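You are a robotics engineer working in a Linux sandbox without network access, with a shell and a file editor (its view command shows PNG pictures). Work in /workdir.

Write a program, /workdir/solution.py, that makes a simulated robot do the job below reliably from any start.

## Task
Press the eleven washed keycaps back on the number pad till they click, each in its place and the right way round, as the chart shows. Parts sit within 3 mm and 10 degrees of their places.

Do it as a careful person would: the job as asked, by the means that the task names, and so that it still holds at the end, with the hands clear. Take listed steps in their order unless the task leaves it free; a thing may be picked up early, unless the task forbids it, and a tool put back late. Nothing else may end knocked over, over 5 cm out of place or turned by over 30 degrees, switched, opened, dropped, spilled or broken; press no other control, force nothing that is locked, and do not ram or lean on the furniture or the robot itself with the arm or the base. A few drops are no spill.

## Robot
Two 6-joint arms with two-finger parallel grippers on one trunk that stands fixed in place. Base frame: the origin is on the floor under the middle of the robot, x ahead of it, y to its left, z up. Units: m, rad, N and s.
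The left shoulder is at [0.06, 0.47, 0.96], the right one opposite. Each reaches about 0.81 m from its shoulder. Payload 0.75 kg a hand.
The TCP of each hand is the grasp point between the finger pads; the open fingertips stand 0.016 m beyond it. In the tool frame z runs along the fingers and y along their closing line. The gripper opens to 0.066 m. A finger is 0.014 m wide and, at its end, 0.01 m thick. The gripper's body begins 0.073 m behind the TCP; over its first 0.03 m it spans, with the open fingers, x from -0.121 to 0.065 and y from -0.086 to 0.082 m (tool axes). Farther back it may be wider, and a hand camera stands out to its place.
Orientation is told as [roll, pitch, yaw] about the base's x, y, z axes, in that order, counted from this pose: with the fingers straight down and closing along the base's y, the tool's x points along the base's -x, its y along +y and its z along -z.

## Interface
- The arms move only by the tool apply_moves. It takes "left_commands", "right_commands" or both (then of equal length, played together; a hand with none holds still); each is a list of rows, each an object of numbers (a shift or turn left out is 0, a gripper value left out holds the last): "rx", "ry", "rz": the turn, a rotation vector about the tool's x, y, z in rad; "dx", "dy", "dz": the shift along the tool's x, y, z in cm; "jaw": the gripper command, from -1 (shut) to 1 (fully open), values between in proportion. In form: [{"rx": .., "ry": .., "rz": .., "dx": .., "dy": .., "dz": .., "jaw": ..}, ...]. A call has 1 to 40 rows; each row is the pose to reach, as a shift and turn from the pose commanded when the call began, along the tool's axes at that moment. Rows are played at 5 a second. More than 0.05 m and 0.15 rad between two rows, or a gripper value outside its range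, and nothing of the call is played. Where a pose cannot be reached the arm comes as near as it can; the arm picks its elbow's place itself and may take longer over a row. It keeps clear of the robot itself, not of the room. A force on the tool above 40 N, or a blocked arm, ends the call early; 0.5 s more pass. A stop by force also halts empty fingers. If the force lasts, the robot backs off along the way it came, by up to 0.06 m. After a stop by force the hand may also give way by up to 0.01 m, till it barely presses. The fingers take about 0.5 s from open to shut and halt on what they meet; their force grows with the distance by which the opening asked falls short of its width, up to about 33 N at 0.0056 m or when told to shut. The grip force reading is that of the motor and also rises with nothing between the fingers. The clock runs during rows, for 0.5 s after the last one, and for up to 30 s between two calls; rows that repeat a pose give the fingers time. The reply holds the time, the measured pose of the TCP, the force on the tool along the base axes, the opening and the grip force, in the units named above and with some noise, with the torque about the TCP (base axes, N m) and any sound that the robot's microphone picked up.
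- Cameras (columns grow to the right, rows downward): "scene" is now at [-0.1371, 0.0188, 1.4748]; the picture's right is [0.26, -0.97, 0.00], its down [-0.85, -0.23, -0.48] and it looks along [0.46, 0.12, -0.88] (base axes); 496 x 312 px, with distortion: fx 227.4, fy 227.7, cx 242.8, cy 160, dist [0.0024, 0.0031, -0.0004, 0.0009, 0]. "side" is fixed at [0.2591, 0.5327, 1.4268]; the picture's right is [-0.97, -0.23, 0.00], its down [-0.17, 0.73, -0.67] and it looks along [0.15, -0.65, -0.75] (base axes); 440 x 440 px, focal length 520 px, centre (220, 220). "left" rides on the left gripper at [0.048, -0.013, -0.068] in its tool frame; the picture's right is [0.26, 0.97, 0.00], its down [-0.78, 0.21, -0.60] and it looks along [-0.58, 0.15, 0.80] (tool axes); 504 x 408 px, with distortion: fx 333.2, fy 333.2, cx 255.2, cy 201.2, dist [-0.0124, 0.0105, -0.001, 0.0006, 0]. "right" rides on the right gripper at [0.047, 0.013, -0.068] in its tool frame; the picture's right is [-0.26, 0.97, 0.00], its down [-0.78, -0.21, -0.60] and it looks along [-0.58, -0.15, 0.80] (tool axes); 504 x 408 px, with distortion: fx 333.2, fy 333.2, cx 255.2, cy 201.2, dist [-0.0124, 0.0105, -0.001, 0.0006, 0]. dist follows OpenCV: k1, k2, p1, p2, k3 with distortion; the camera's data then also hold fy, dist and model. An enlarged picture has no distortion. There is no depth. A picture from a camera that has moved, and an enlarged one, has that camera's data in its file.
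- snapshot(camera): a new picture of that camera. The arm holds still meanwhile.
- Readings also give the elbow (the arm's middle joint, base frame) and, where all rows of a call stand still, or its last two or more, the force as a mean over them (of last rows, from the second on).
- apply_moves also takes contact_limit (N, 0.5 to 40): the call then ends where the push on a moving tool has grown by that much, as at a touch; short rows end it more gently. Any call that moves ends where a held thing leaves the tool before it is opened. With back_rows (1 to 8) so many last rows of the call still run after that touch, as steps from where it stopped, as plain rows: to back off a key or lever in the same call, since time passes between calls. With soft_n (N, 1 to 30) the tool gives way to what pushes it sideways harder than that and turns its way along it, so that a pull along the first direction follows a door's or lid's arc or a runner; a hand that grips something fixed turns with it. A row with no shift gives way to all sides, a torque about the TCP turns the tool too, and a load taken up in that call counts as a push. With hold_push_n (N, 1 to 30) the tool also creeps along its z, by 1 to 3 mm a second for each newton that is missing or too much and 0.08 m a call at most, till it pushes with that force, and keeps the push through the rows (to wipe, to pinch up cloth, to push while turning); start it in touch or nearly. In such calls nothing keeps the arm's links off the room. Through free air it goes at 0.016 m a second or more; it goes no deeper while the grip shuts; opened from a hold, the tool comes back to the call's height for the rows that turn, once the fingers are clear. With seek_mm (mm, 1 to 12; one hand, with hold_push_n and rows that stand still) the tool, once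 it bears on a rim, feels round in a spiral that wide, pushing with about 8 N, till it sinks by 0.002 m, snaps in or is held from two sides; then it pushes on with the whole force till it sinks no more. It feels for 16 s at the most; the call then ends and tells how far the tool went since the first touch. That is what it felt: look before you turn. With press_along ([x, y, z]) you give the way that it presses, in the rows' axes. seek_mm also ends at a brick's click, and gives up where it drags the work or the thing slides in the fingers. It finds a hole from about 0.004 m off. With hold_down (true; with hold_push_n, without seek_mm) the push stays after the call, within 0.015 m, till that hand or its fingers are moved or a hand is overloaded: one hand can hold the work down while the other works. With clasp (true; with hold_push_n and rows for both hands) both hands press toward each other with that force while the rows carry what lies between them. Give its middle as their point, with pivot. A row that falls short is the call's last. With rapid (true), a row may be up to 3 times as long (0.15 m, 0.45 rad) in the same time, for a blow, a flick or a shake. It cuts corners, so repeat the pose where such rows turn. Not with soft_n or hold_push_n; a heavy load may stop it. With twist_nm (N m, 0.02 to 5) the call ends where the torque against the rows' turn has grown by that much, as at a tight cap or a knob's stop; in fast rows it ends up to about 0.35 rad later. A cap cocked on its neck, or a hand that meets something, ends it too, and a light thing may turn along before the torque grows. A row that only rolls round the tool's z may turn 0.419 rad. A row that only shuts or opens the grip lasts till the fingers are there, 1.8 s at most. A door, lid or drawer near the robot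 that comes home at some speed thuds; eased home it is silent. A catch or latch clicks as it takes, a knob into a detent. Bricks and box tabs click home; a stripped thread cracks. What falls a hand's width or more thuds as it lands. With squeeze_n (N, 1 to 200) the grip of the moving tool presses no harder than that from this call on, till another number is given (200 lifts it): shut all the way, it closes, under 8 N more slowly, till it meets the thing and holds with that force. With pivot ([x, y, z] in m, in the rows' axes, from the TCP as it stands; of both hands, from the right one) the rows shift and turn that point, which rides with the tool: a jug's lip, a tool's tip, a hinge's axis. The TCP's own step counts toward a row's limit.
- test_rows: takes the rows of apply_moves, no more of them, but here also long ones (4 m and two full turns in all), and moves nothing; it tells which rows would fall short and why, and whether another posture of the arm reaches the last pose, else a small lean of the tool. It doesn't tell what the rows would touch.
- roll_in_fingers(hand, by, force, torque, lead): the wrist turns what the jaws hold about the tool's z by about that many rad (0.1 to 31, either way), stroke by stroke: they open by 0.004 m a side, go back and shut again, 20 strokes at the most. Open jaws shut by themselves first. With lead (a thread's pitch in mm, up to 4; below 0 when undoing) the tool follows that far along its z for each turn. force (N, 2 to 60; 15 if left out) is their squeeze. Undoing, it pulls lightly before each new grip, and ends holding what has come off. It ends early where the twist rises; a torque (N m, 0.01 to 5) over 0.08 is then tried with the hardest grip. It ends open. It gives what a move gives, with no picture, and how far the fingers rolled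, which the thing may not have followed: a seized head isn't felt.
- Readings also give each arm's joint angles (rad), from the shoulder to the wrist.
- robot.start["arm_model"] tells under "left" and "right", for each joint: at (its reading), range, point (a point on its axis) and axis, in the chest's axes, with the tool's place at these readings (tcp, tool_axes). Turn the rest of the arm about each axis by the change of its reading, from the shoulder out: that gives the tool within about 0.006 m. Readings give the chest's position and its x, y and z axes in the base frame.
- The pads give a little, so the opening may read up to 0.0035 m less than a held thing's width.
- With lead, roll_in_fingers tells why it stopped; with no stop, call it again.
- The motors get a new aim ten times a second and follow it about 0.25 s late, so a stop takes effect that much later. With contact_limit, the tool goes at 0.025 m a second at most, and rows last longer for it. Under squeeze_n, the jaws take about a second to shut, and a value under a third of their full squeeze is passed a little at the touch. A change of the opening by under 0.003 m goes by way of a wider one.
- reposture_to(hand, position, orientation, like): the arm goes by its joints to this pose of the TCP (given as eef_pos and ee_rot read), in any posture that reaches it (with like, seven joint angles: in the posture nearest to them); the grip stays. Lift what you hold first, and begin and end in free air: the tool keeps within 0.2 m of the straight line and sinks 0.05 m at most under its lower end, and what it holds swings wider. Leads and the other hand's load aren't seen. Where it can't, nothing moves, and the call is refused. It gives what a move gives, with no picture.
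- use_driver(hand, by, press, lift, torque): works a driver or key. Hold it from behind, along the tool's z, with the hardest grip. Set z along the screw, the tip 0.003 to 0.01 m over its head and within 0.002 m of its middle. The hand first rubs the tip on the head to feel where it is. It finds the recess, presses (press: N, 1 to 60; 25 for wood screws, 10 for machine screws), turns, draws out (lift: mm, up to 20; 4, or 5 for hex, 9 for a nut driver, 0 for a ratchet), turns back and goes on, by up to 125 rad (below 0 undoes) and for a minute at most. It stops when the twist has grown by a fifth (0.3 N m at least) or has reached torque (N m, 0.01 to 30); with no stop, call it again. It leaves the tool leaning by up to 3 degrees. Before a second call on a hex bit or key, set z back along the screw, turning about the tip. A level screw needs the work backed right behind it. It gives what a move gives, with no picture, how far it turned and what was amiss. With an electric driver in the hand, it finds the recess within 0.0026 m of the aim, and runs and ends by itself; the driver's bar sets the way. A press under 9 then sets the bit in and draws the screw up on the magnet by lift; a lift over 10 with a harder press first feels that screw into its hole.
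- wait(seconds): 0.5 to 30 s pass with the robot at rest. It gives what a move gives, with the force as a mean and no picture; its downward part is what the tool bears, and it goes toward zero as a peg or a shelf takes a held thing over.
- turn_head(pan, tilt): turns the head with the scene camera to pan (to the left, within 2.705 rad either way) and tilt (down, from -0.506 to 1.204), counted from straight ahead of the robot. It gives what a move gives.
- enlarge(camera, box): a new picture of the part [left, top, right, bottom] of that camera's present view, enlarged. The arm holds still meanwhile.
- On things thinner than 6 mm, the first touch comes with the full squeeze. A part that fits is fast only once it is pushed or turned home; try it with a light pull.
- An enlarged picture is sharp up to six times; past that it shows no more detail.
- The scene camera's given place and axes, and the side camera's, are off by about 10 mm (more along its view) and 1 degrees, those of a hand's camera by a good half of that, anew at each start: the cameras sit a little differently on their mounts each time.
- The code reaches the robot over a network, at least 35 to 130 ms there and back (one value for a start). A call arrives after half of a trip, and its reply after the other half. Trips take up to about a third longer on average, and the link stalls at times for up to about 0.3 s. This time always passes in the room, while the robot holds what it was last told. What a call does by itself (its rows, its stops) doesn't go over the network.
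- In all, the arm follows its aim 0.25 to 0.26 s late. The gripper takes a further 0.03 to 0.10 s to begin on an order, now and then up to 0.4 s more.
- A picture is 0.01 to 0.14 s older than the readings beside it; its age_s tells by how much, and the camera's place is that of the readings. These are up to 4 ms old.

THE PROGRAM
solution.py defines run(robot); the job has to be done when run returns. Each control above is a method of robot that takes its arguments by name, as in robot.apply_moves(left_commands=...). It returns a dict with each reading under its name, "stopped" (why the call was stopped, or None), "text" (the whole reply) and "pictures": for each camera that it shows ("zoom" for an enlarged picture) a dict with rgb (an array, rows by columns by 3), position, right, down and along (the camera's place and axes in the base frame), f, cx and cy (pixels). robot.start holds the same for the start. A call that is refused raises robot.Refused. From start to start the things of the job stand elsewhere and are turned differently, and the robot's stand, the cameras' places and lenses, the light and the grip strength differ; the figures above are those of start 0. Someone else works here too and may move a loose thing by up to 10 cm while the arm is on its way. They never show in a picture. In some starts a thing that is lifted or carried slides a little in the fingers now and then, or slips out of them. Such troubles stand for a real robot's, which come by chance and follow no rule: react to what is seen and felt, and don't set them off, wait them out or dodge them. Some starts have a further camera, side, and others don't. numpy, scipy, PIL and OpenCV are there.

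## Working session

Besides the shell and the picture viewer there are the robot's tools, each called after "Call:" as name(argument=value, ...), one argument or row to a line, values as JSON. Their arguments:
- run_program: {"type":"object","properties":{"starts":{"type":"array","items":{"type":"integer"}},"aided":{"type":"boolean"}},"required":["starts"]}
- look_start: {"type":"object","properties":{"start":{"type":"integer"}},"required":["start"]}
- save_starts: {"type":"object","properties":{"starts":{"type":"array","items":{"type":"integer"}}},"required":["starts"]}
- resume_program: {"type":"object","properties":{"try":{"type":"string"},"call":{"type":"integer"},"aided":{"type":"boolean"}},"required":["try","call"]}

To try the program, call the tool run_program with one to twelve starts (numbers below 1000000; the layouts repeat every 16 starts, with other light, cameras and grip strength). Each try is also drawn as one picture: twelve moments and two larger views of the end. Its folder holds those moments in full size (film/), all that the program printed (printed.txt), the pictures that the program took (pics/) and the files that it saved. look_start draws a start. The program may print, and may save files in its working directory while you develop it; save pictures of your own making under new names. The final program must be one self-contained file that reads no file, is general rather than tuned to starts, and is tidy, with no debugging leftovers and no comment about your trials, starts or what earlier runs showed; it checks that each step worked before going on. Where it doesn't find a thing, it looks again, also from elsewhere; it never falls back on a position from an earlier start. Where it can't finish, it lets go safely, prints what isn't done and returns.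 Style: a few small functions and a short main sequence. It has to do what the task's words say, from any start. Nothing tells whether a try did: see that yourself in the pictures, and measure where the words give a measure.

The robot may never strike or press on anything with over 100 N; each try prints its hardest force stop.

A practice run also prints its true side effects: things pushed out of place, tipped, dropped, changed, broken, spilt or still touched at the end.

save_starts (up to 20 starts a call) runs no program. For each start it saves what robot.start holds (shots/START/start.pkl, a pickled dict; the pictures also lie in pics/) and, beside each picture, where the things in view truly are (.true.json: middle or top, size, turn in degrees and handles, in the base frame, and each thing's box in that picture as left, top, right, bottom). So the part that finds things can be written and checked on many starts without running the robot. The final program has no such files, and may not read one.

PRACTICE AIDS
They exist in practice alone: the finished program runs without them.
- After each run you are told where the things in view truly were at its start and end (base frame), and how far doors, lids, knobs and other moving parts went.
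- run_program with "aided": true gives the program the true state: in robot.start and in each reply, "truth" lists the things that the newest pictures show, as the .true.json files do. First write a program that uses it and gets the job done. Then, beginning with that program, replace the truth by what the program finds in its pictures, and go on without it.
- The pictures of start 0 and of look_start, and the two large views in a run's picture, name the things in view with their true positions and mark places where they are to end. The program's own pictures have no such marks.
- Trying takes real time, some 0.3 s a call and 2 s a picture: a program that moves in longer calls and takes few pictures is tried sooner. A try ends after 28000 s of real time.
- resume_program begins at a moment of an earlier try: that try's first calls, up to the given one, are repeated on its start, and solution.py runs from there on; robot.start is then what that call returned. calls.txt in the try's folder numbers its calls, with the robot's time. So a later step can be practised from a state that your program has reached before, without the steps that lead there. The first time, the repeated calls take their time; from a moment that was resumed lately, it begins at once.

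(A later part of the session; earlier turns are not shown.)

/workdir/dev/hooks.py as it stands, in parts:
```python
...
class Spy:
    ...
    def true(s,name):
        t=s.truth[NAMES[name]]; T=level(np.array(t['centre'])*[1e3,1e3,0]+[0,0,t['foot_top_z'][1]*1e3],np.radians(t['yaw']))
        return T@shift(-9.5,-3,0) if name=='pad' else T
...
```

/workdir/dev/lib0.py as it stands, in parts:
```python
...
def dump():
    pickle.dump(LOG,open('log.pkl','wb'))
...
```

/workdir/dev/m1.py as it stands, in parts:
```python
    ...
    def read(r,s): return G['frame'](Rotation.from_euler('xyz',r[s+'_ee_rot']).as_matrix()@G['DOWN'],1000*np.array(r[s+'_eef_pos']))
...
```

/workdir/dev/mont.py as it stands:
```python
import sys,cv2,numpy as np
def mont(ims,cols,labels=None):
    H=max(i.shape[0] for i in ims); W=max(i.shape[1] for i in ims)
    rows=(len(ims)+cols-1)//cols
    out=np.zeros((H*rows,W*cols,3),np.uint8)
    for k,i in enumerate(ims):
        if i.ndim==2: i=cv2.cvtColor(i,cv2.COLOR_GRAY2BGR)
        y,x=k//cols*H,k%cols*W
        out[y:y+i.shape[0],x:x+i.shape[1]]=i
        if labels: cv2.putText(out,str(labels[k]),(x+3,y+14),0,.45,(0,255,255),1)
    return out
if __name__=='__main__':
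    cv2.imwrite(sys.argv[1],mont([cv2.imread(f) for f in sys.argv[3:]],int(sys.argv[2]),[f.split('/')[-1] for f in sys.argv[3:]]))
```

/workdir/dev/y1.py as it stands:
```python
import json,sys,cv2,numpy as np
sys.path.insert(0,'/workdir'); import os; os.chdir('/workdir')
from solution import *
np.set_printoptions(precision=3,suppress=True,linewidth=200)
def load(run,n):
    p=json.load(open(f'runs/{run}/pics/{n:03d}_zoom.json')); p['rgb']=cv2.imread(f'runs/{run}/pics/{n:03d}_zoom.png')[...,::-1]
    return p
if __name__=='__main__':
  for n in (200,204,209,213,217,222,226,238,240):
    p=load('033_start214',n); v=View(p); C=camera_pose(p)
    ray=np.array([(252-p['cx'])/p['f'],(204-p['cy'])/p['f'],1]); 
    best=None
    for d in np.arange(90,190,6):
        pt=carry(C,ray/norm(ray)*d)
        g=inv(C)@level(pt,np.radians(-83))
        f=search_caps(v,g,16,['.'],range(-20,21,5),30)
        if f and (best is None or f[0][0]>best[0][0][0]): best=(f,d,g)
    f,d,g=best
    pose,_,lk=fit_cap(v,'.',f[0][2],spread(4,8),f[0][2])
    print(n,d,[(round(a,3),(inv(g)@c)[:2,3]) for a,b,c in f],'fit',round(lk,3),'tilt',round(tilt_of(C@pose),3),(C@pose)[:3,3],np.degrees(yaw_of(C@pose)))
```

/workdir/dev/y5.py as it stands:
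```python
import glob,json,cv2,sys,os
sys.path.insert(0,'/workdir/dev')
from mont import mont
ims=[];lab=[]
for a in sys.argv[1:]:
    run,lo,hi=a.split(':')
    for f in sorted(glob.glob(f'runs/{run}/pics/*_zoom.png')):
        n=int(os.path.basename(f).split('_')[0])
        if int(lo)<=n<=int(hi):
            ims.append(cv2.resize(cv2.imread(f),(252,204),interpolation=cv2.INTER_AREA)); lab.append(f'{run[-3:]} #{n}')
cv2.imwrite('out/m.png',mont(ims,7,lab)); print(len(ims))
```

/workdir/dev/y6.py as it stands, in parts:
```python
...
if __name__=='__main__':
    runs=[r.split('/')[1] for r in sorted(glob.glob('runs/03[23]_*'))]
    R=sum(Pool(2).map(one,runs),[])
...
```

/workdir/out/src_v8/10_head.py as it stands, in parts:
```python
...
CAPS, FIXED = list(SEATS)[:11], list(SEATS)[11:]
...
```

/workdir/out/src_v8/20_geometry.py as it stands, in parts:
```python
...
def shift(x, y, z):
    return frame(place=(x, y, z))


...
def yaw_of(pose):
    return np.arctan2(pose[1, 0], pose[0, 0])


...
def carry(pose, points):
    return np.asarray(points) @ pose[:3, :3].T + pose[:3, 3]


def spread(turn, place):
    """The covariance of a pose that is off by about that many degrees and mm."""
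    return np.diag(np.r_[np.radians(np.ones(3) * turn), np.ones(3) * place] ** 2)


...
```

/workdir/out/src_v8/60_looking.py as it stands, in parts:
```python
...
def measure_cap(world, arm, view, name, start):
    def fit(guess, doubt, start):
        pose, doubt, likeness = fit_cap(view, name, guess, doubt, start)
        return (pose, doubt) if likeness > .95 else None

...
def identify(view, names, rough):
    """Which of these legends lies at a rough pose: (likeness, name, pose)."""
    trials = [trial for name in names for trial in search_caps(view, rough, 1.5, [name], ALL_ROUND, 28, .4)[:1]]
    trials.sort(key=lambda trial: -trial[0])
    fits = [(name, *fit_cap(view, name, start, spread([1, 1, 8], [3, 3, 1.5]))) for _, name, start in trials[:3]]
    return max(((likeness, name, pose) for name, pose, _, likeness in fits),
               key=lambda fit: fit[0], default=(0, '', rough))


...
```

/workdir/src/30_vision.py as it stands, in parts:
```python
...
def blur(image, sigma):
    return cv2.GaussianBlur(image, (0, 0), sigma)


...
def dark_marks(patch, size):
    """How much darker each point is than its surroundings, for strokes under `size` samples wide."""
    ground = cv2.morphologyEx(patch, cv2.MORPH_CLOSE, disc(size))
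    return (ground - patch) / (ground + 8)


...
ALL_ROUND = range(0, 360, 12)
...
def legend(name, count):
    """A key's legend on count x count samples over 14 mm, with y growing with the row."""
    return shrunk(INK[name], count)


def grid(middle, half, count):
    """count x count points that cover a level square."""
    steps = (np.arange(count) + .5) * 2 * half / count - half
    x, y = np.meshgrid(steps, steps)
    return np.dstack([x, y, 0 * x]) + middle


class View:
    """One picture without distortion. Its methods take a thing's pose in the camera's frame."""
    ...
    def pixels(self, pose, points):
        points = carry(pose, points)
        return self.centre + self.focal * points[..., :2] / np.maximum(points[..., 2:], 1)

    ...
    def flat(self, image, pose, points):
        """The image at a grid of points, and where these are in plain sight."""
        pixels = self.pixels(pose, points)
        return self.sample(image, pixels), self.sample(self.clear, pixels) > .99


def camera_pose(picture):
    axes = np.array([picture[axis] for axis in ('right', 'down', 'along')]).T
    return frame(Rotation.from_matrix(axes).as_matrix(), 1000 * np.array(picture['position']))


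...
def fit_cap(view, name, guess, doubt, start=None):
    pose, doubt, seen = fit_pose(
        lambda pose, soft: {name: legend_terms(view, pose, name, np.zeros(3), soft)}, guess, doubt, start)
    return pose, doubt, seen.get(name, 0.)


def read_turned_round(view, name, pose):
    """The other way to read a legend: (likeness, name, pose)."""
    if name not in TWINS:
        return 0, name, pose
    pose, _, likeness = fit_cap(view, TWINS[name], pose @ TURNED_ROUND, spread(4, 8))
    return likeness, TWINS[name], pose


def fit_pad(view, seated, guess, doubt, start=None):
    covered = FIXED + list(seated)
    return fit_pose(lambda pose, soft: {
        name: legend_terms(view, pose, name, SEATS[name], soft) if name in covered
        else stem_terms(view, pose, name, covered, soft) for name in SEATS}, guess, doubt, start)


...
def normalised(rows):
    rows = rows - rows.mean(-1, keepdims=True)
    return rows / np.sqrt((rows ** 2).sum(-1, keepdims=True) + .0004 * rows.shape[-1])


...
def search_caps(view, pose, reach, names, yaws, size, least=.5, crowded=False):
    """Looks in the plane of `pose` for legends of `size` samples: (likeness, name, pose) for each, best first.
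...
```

```bash
cd /workdir/dev; sed -i "s#runs/03\[23\]_\*#runs/03[234]_*#; /^    for r in R:/,\$d" y6.py; export OMP_NUM_THREADS=1 OPENBLAS_NUM_THREADS=1; time python3 y6.py; cd ..; python3 - <<'E'
import pickle,numpy as np,json,glob
R=pickle.load(open('out/y6.pkl','rb'))
N=dict(zip('zero one two three four five six seven eight nine point'.split(),'0123456789.'))
T={}
for s in range(16):
    T[s]={}
    for f in glob.glob(f'shots/{s}/**/*.true.json',recursive=True):
        d=json.load(open(f)); d=d if isinstance(d,list) else d.get('things',d)
        for t in d:
            if t['name'].endswith('keycap'): T[s][N[t['name'].split()[0]]]=(np.array(t['centre'][:2])*1000,t['yaw'])
ok=0
for r in R:
    if r[5]>.95:
        t=T[int(r[0][-3:])%16]
        if r[4] not in t: print('no truth',r[0],r[4]); continue
        p,y=t[r[4]]
        if np.hypot(*(p-r[6:8]))<40 and abs((r[9]-y+180)%360-180)<15: ok+=1
        else:
            near=min(t,key=lambda k:np.hypot(*(t[k][0]-r[6:8])))
            print(r[0][-3:],r[1],r[4],round(r[5],3),np.round(r[6:]),'start place',p,y,'nearest',near,round(np.hypot(*(t[near][0]-r[6:8]))))
print(ok)
E
```

```text
2160 accepted 436
209 92 0 0.989 [ 505. -268.  752. -124.] start place [ 579. -199.] -123.0 nearest 2 54
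212 63 0 0.989 [ 450. -108.  752.  -72.] start place [451. -92.] 109.0 nearest 0 16
213 158 0 0.988 [ 472. -128.  751. -177.] start place [ 545. -150.] 91.0 nearest 7 59
220 93 0 0.97 [ 545. -125.  745.  -21.] start place [ 531. -126.] 164.0 nearest 0 14
220 103 9 0.951 [ 478. -187.  741.  115.] start place [596. 126.] -4.0 nearest 6 24
225 162 4 0.977 [ 468. -247.  752.  -67.] start place [ 425. -254.] -57.0 nearest 4 43
230 137 0 0.954 [535. -22. 744. -88.] start place [550. -17.] 90.0 nearest 0 16
230 139 6 0.983 [449. 177. 748. -41.] start place [360. -51.] -90.0 nearest 9 22
230 166 0 0.991 [ 473.   -2.  752. -105.] start place [550. -17.] 90.0 nearest 7 46
427
real	3m7.645s
user	6m6.685s
sys	0m0.675s
```

```bash
cd /workdir/dev; cat > y9.py <<'E'
from y1 import *
from mont import mont
ims=[]
for run,n,xy in (('032_start212',63,(450,-108)),('033_start220',93,(545,-125)),('033_start220',103,(478,-187)),('034_start230',137,(535,-22)),('034_start230',139,(449,177))):
    p=load(run,n); C=camera_pose(p); v=View(p)
    g=inv(C)@shift(*xy,750)
    u=v.pixels(g,np.zeros(3)); 
    im=np.pad(p['rgb'][...,::-1],((40,40),(40,40),(0,0)))[int(u[1]):int(u[1])+80,int(u[0]):int(u[0])+80]
    ims.append(cv2.resize(im,(320,320),interpolation=cv2.INTER_CUBIC))
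    for z in (752,746,740):
      ray=g[:3,3]; pt=carry(C,ray); d=pt-C[:3,3]; pt=C[:3,3]+d*(z-C[2,3])/d[2]
      for a,nm,c in search_caps(v,inv(C)@shift(*pt),8,CAPS,ALL_ROUND,20,.6)[:1]:
        pose,_,lk=fit_cap(v,nm,c,spread([1,1,8],[3,3,1.5])); tw=read_turned_round(v,nm,pose); back=read_turned_round(v,*tw[1:])
        print(run[-3:],n,z,nm,round(np.degrees(yaw_of(C@pose))),'tight %.3f twin %.3f back %.3f z %.0f'%(lk,tw[0],back[0],(C@back[2])[2,3]))
cv2.imwrite('out/m.png',mont(ims,5))
E
python3 y9.py
```

```text
212 63 752 0 108 tight 0.987 twin 0.989 back 0.987 z 753
212 63 746 0 110 tight 0.979 twin 0.987 back 0.986 z 750
212 63 740 0 110 tight 0.962 twin 0.983 back 0.984 z 748
220 93 752 0 161 tight 0.968 twin 0.970 back 0.993 z 740
220 93 746 0 161 tight 0.983 twin 0.971 back 0.993 z 738
220 93 740 0 160 tight 0.990 twin 0.972 back 0.993 z 735
220 103 752 6 -64 tight 0.928 twin 0.953 back 0.985 z 734
220 103 746 6 -64 tight 0.960 twin 0.957 back 0.986 z 732
220 103 740 6 -64 tight 0.975 twin 0.959 back 0.986 z 729
230 137 752 0 91 tight 0.901 twin 0.955 back 0.989 z 740
230 137 746 0 92 tight 0.949 twin 0.957 back 0.990 z 738
230 137 740 0 93 tight 0.975 twin 0.957 back 0.990 z 736
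230 139 752 9 140 tight 0.982 twin 0.983 back 0.990 z 745
230 139 746 9 140 tight 0.989 twin 0.982 back 0.990 z 744
230 139 740 9 140 tight 0.988 twin 0.982 back 0.990 z 743
```

View /workdir/out/m.png

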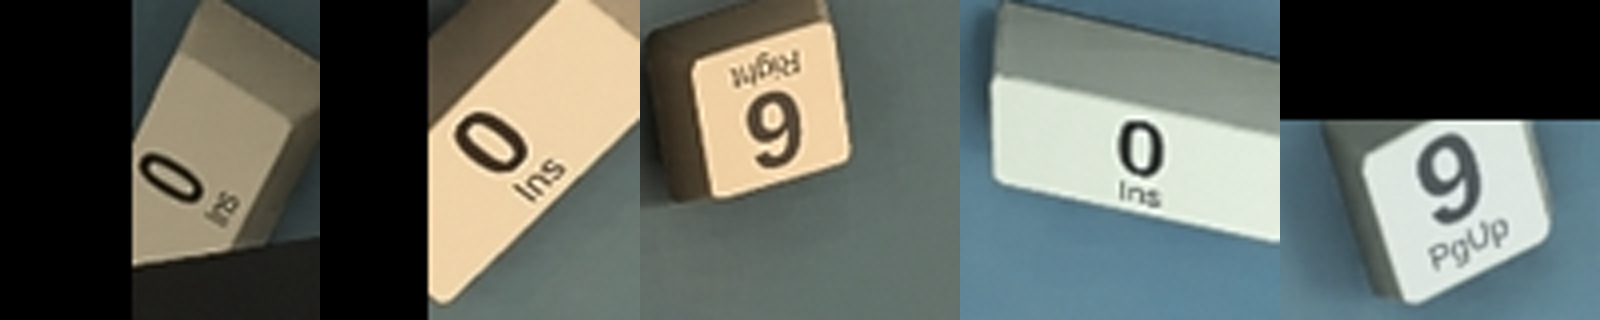

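```bash
cd /workdir; cat > dev/y10.py <<'E'
from y1 import *
import pickle,glob,collections
from multiprocessing import Pool
def word(view,name,pose):
    patch,clear=view.flat(view.gray,pose,grid(np.zeros(3),7,70))
    band=np.s_[3:22,10:60]
    marks=blur(dark_marks(patch,19),1.5)[band]; ink=blur(legend(name,70),2)[band]
    return (normalised(marks.ravel())@normalised(ink.ravel())), clear[band].mean()
def one(job):
    run,n,far=job; out=[]
    p=load(run,n); C=camera_pose(p); v=View(p); ray=C[:3,:3]@np.array([(252-p['cx'])/p['f'],(204-p['cy'])/p['f'],1])
    pt=C[:3,3]+ray*(750-C[2,3])/ray[2]
    for _,name,pose in search_caps(v,inv(C)@shift(*pt),105 if far else 8,CAPS,ALL_ROUND,20,.8,True)[:8]:
        for _ in range(2): pose,_,lk=fit_cap(v,name,pose,spread([3,3,8],[3,3,8]))
        tw=read_turned_round(v,name,pose); a=(lk,name,pose)
        if tw[0]>lk: a,tw=tw,a
        if a[0]<.965 or a[0]-tw[0]<.015: continue
        out.append((run,n,far,a[1],a[0],*word(v,*a[1:]),*(word(v,*tw[1:]) if tw[0] else (-1,1))))
    return out
if __name__=='__main__':
    print(np.round([legend(k,70)[:26].sum(1).nonzero()[0][[0,-1]] for k in CAPS]).tolist())
    jobs=sorted({(r[0],r[1],True) for r in pickle.load(open('out/y6.pkl','rb')) if r[5]>.95})
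    jobs+=[(r[0],r[1],False) for r in pickle.load(open('out/y7.pkl','rb')) if r[6]>100 and r[5]<762]
    R=sum(Pool(2).map(one,jobs),[]); pickle.dump(R,open('out/y10.pkl','wb'))
    for far in (True,False):
        for k in CAPS:
            g=[r for r in R if r[2]==far and r[3]==k]
            a=[r[5] for r in g if r[6]>.99]; b=[r[7] for r in g if r[8]>.99]
            if a: print(far,k,len(g),len(a),'right',np.percentile(a,[0,3,10,50]),'turned',np.percentile(b,[50,90,100]))
E
cd dev; export OMP_NUM_THREADS=1 OPENBLAS_NUM_THREADS=1; time python3 y10.py
```

```text
[[7, 25], [6, 25], [6, 25], [6, 25], [11, 25], [6, 25], [6, 25], [7, 20], [6, 25], [6, 25], [6, 19]]
True 7 34 32 right [0.876 0.897 0.908 0.936] turned [-1. -1. -1.]
True 8 39 36 right [0.881 0.885 0.909 0.933] turned [0.239 0.48  0.541]
True 9 41 39 right [0.826 0.896 0.922 0.941] turned [0.28  0.528 0.642]
True 4 38 38 right [0.874 0.895 0.915 0.944] turned [-1. -1. -1.]
True 5 47 46 right [0.931 0.943 0.955 0.971] turned [-1. -1. -1.]
True 6 43 43 right [0.914 0.916 0.928 0.948] turned [0.099 0.467 0.581]
True 1 45 45 right [0.869 0.882 0.901 0.941] turned [-1. -1. -1.]
True 2 43 43 right [0.889 0.893 0.902 0.927] turned [-1. -1. -1.]
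True 3 29 27 right [0.705 0.851 0.914 0.949] turned [-1. -1. -1.]
True 0 42 41 right [0.863 0.899 0.919 0.946] turned [0.008 0.34  0.55 ]
True . 37 36 right [0.915 0.922 0.924 0.95 ] turned [-1. -1. -1.]
False 8 50 50 right [0.906 0.909 0.92  0.933] turned [0.201 0.427 0.555]
False 9 53 53 right [0.901 0.924 0.932 0.946] turned [0.385 0.625 0.734]
False 6 49 49 right [0.575 0.714 0.926 0.953] turned [-0.032  0.491  0.598]
False 0 33 33 right [0.766 0.891 0.931 0.949] turned [0.1   0.443 0.524]
real	0m45.243s
user	1m27.866s
sys	0m1.069s
```

```bash
cd /workdir; cp out/src_v8/30_vision.py out/src_v8/60_looking.py src/; python3 - <<'E'
def sub(f,a,b):
    s=open(f).read(); assert s.count(a)==1,(f,a); open(f,'w').write(s.replace(a,b))
sub('src/30_vision.py',"""def fit_pad(view, seated""",'''def right_way_up(view, name, pose):
    """Whether a digit is read the right way up: for 0, 6, 8 and 9 only the word under it tells."""
    patch, clear = view.flat(view.gray, pose, grid(np.zeros(3), 7, 70))
    word = np.s_[3:22, 10:60]
    marks, ink, clear = blur(dark_marks(patch, 19), 1.5)[word], blur(legend(name, 70), 2)[word], clear[word]
    return name not in '0689' or clear.mean() > .6 and normalised(marks[clear]) @ normalised(ink[clear]) > .77


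def fit_pad(view, seated''')
sub('src/60_looking.py',"return (pose, doubt) if likeness > .95 else None","return (pose, doubt) if likeness > .95 and right_way_up(view, name, pose) else None")
sub('src/60_looking.py',"""for name, pose, _, likeness in fits),
""","""for name, pose, _, likeness in fits if right_way_up(view, name, pose)),
""")
E
cat src/[1-9]*.py > solution.py; python3 dev/lint.py; diff solution.py out/final_v4.py
cat > dev/y11.py <<'E'
import pickle,numpy as np,json,glob
R=pickle.load(open('/workdir/out/y6.pkl','rb'))
N=dict(zip('zero one two three four five six seven eight nine point'.split(),'0123456789.'))
T={}
for s in range(16):
    T[s]={}
    for f in glob.glob(f'/workdir/shots/{s}/**/*.true.json',recursive=True):
        d=json.load(open(f)); d=d if isinstance(d,list) else d.get('things',d)
        for t in d:
            if t['name'].endswith('keycap'): T[s][N[t['name'].split()[0]]]=(np.array(t['centre'][:2])*1000,t['yaw'])
ok=0
for r in R:
    if r[5]>.95:
        t=T[int(r[0][-3:])%16]; p,y=t[r[4]]
        if np.hypot(*(p-r[6:8]))<40 and abs((r[9]-y+180)%360-180)<15: ok+=1
        else: print(r[0][-3:],r[1],r[4],round(r[5],3),np.round(r[6:]),'start place',p,y)
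print(ok)
E
cd dev; export OMP_NUM_THREADS=1 OPENBLAS_NUM_THREADS=1; python3 y6.py; python3 y11.py; cd ..; python3 - <<'E'
import pickle,cv2,sys
sys.path.insert(0,'dev'); from mont import mont
R=[r for r in pickle.load(open('out/y10.pkl','rb')) if not r[2] and r[3] in '0689' and r[6]>.99 and (r[5]<.88 or r[7]>.66)]
cv2.imwrite('out/m.png',mont([cv2.resize(cv2.imread(f'runs/{r[0]}/pics/{r[1]:03d}_zoom.png'),(252,204)) for r in R],7,['%s %.2f %.2f'%(r[3],r[5],r[7]) for r in R]))
E
```

```text
unused globals ['run']
long lines []
368,375d367
< def right_way_up(view, name, pose):
<     """Whether a digit is read the right way up: for 0, 6, 8 and 9 only the word under it tells."""
<     patch, clear = view.flat(view.gray, pose, grid(np.zeros(3), 7, 70))
<     word = np.s_[3:22, 10:60]
<     marks, ink, clear = blur(dark_marks(patch, 19), 1.5)[word], blur(legend(name, 70), 2)[word], clear[word]
<     return name not in '0689' or clear.mean() > .6 and normalised(marks[clear]) @ normalised(ink[clear]) > .77
< 
< 
1162c1154
<         return (pose, doubt) if likeness > .95 and right_way_up(view, name, pose) else None
---
>         return (pose, doubt) if likeness > .95 else None
1220c1212
<     return max(((likeness, name, pose) for name, pose, _, likeness in fits if right_way_up(view, name, pose)),
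---
>     return max(((likeness, name, pose) for name, pose, _, likeness in fits),
2160 accepted 412
209 92 0 0.989 [ 505. -268.  752. -124.] start place [ 579. -199.] -123.0
213 158 0 0.988 [ 472. -128.  751. -177.] start place [ 545. -150.] 91.0
225 162 4 0.977 [ 468. -247.  752.  -67.] start place [ 425. -254.] -57.0
230 166 0 0.989 [477.  -3. 752.  75.] start place [550. -17.] 90.0
408
```

View /workdir/out/m.png

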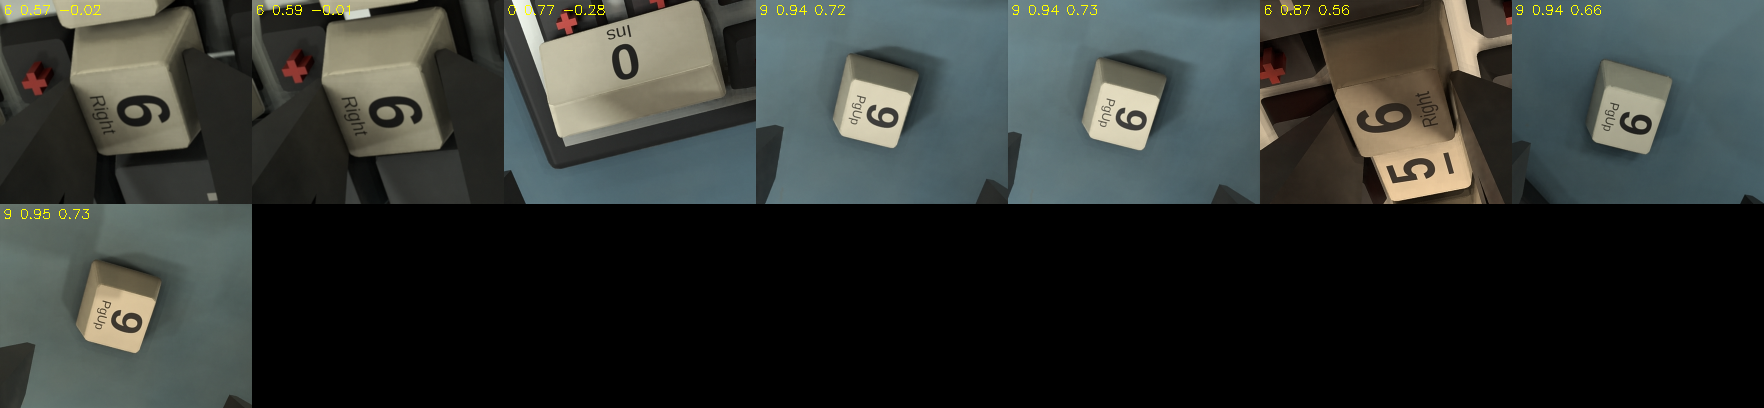

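```bash
cd /workdir; sed -i 's/normalised(ink\[clear\]) > .77/normalised(ink[clear]) > .8/' src/30_vision.py; cat src/[1-9]*.py > solution.py; python3 dev/lint.py; python3 dev/y5.py 034_start230:140:185
```

```text
unused globals ['run']
long lines []
8
```

View /workdir/out/m.png

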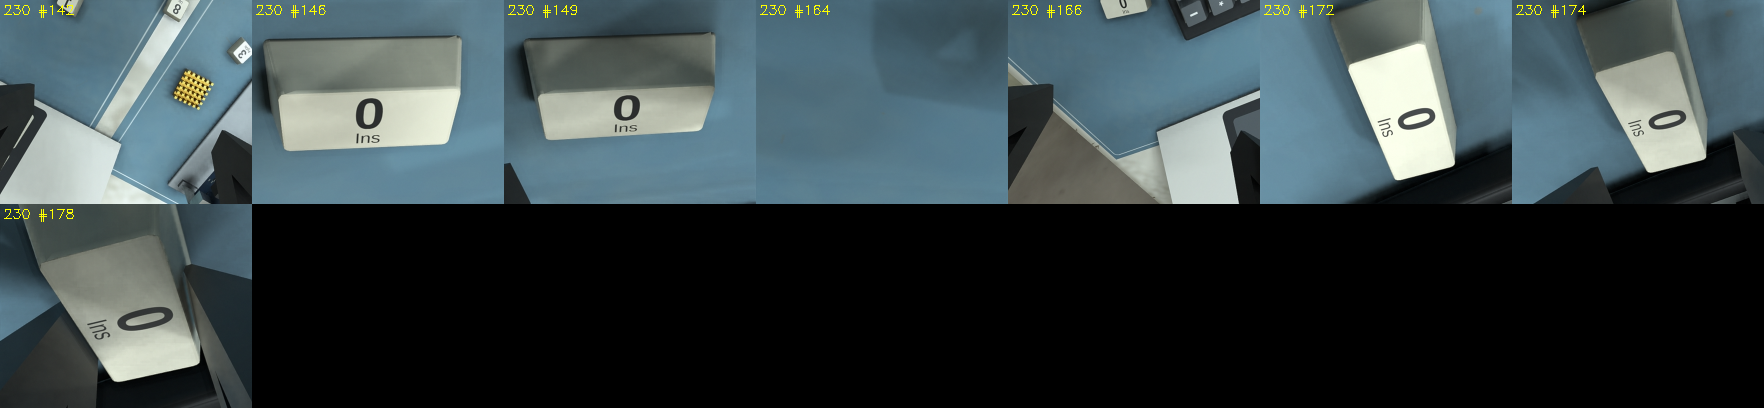

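```bash
cd /workdir; sed -n '140,168p' runs/034_start230/calls.txt | cut -c1-100; ls runs/034_start230/film
```

```text
140 292.8 s enlarge
141 294.8 s apply_moves
142 294.8 s enlarge
143 296.9 s apply_moves
144 298.4 s apply_moves
145 299.2 s apply_moves
146 299.2 s enlarge
147 304.1 s apply_moves
148 306.1 s apply_moves
149 308.2 s apply_moves
150 309.1 s apply_moves
151 311.1 s apply_moves
152 315.8 s apply_moves
153 317.7 s apply_moves
154 322.4 s apply_moves
155 324.4 s apply_moves
156 324.5 s enlarge
157 326.5 s apply_moves
158 326.5 s enlarge
159 328.8 s apply_moves
160 330.9 s apply_moves
161 331.6 s apply_moves
162 331.7 s enlarge
163 336.4 s apply_moves
164 338.4 s apply_moves
165 338.5 s enlarge
166 338.6 s enlarge
167 340.7 s apply_moves
168 342.9 s apply_moves
00_0s.png
01_40s.png
02_67s.png
03_111s.png
04_164s.png
05_233s.png
06_291s.png
07_400s.png
08_557s.png
09_726s.png
10_808s.png
11_900s.png
```

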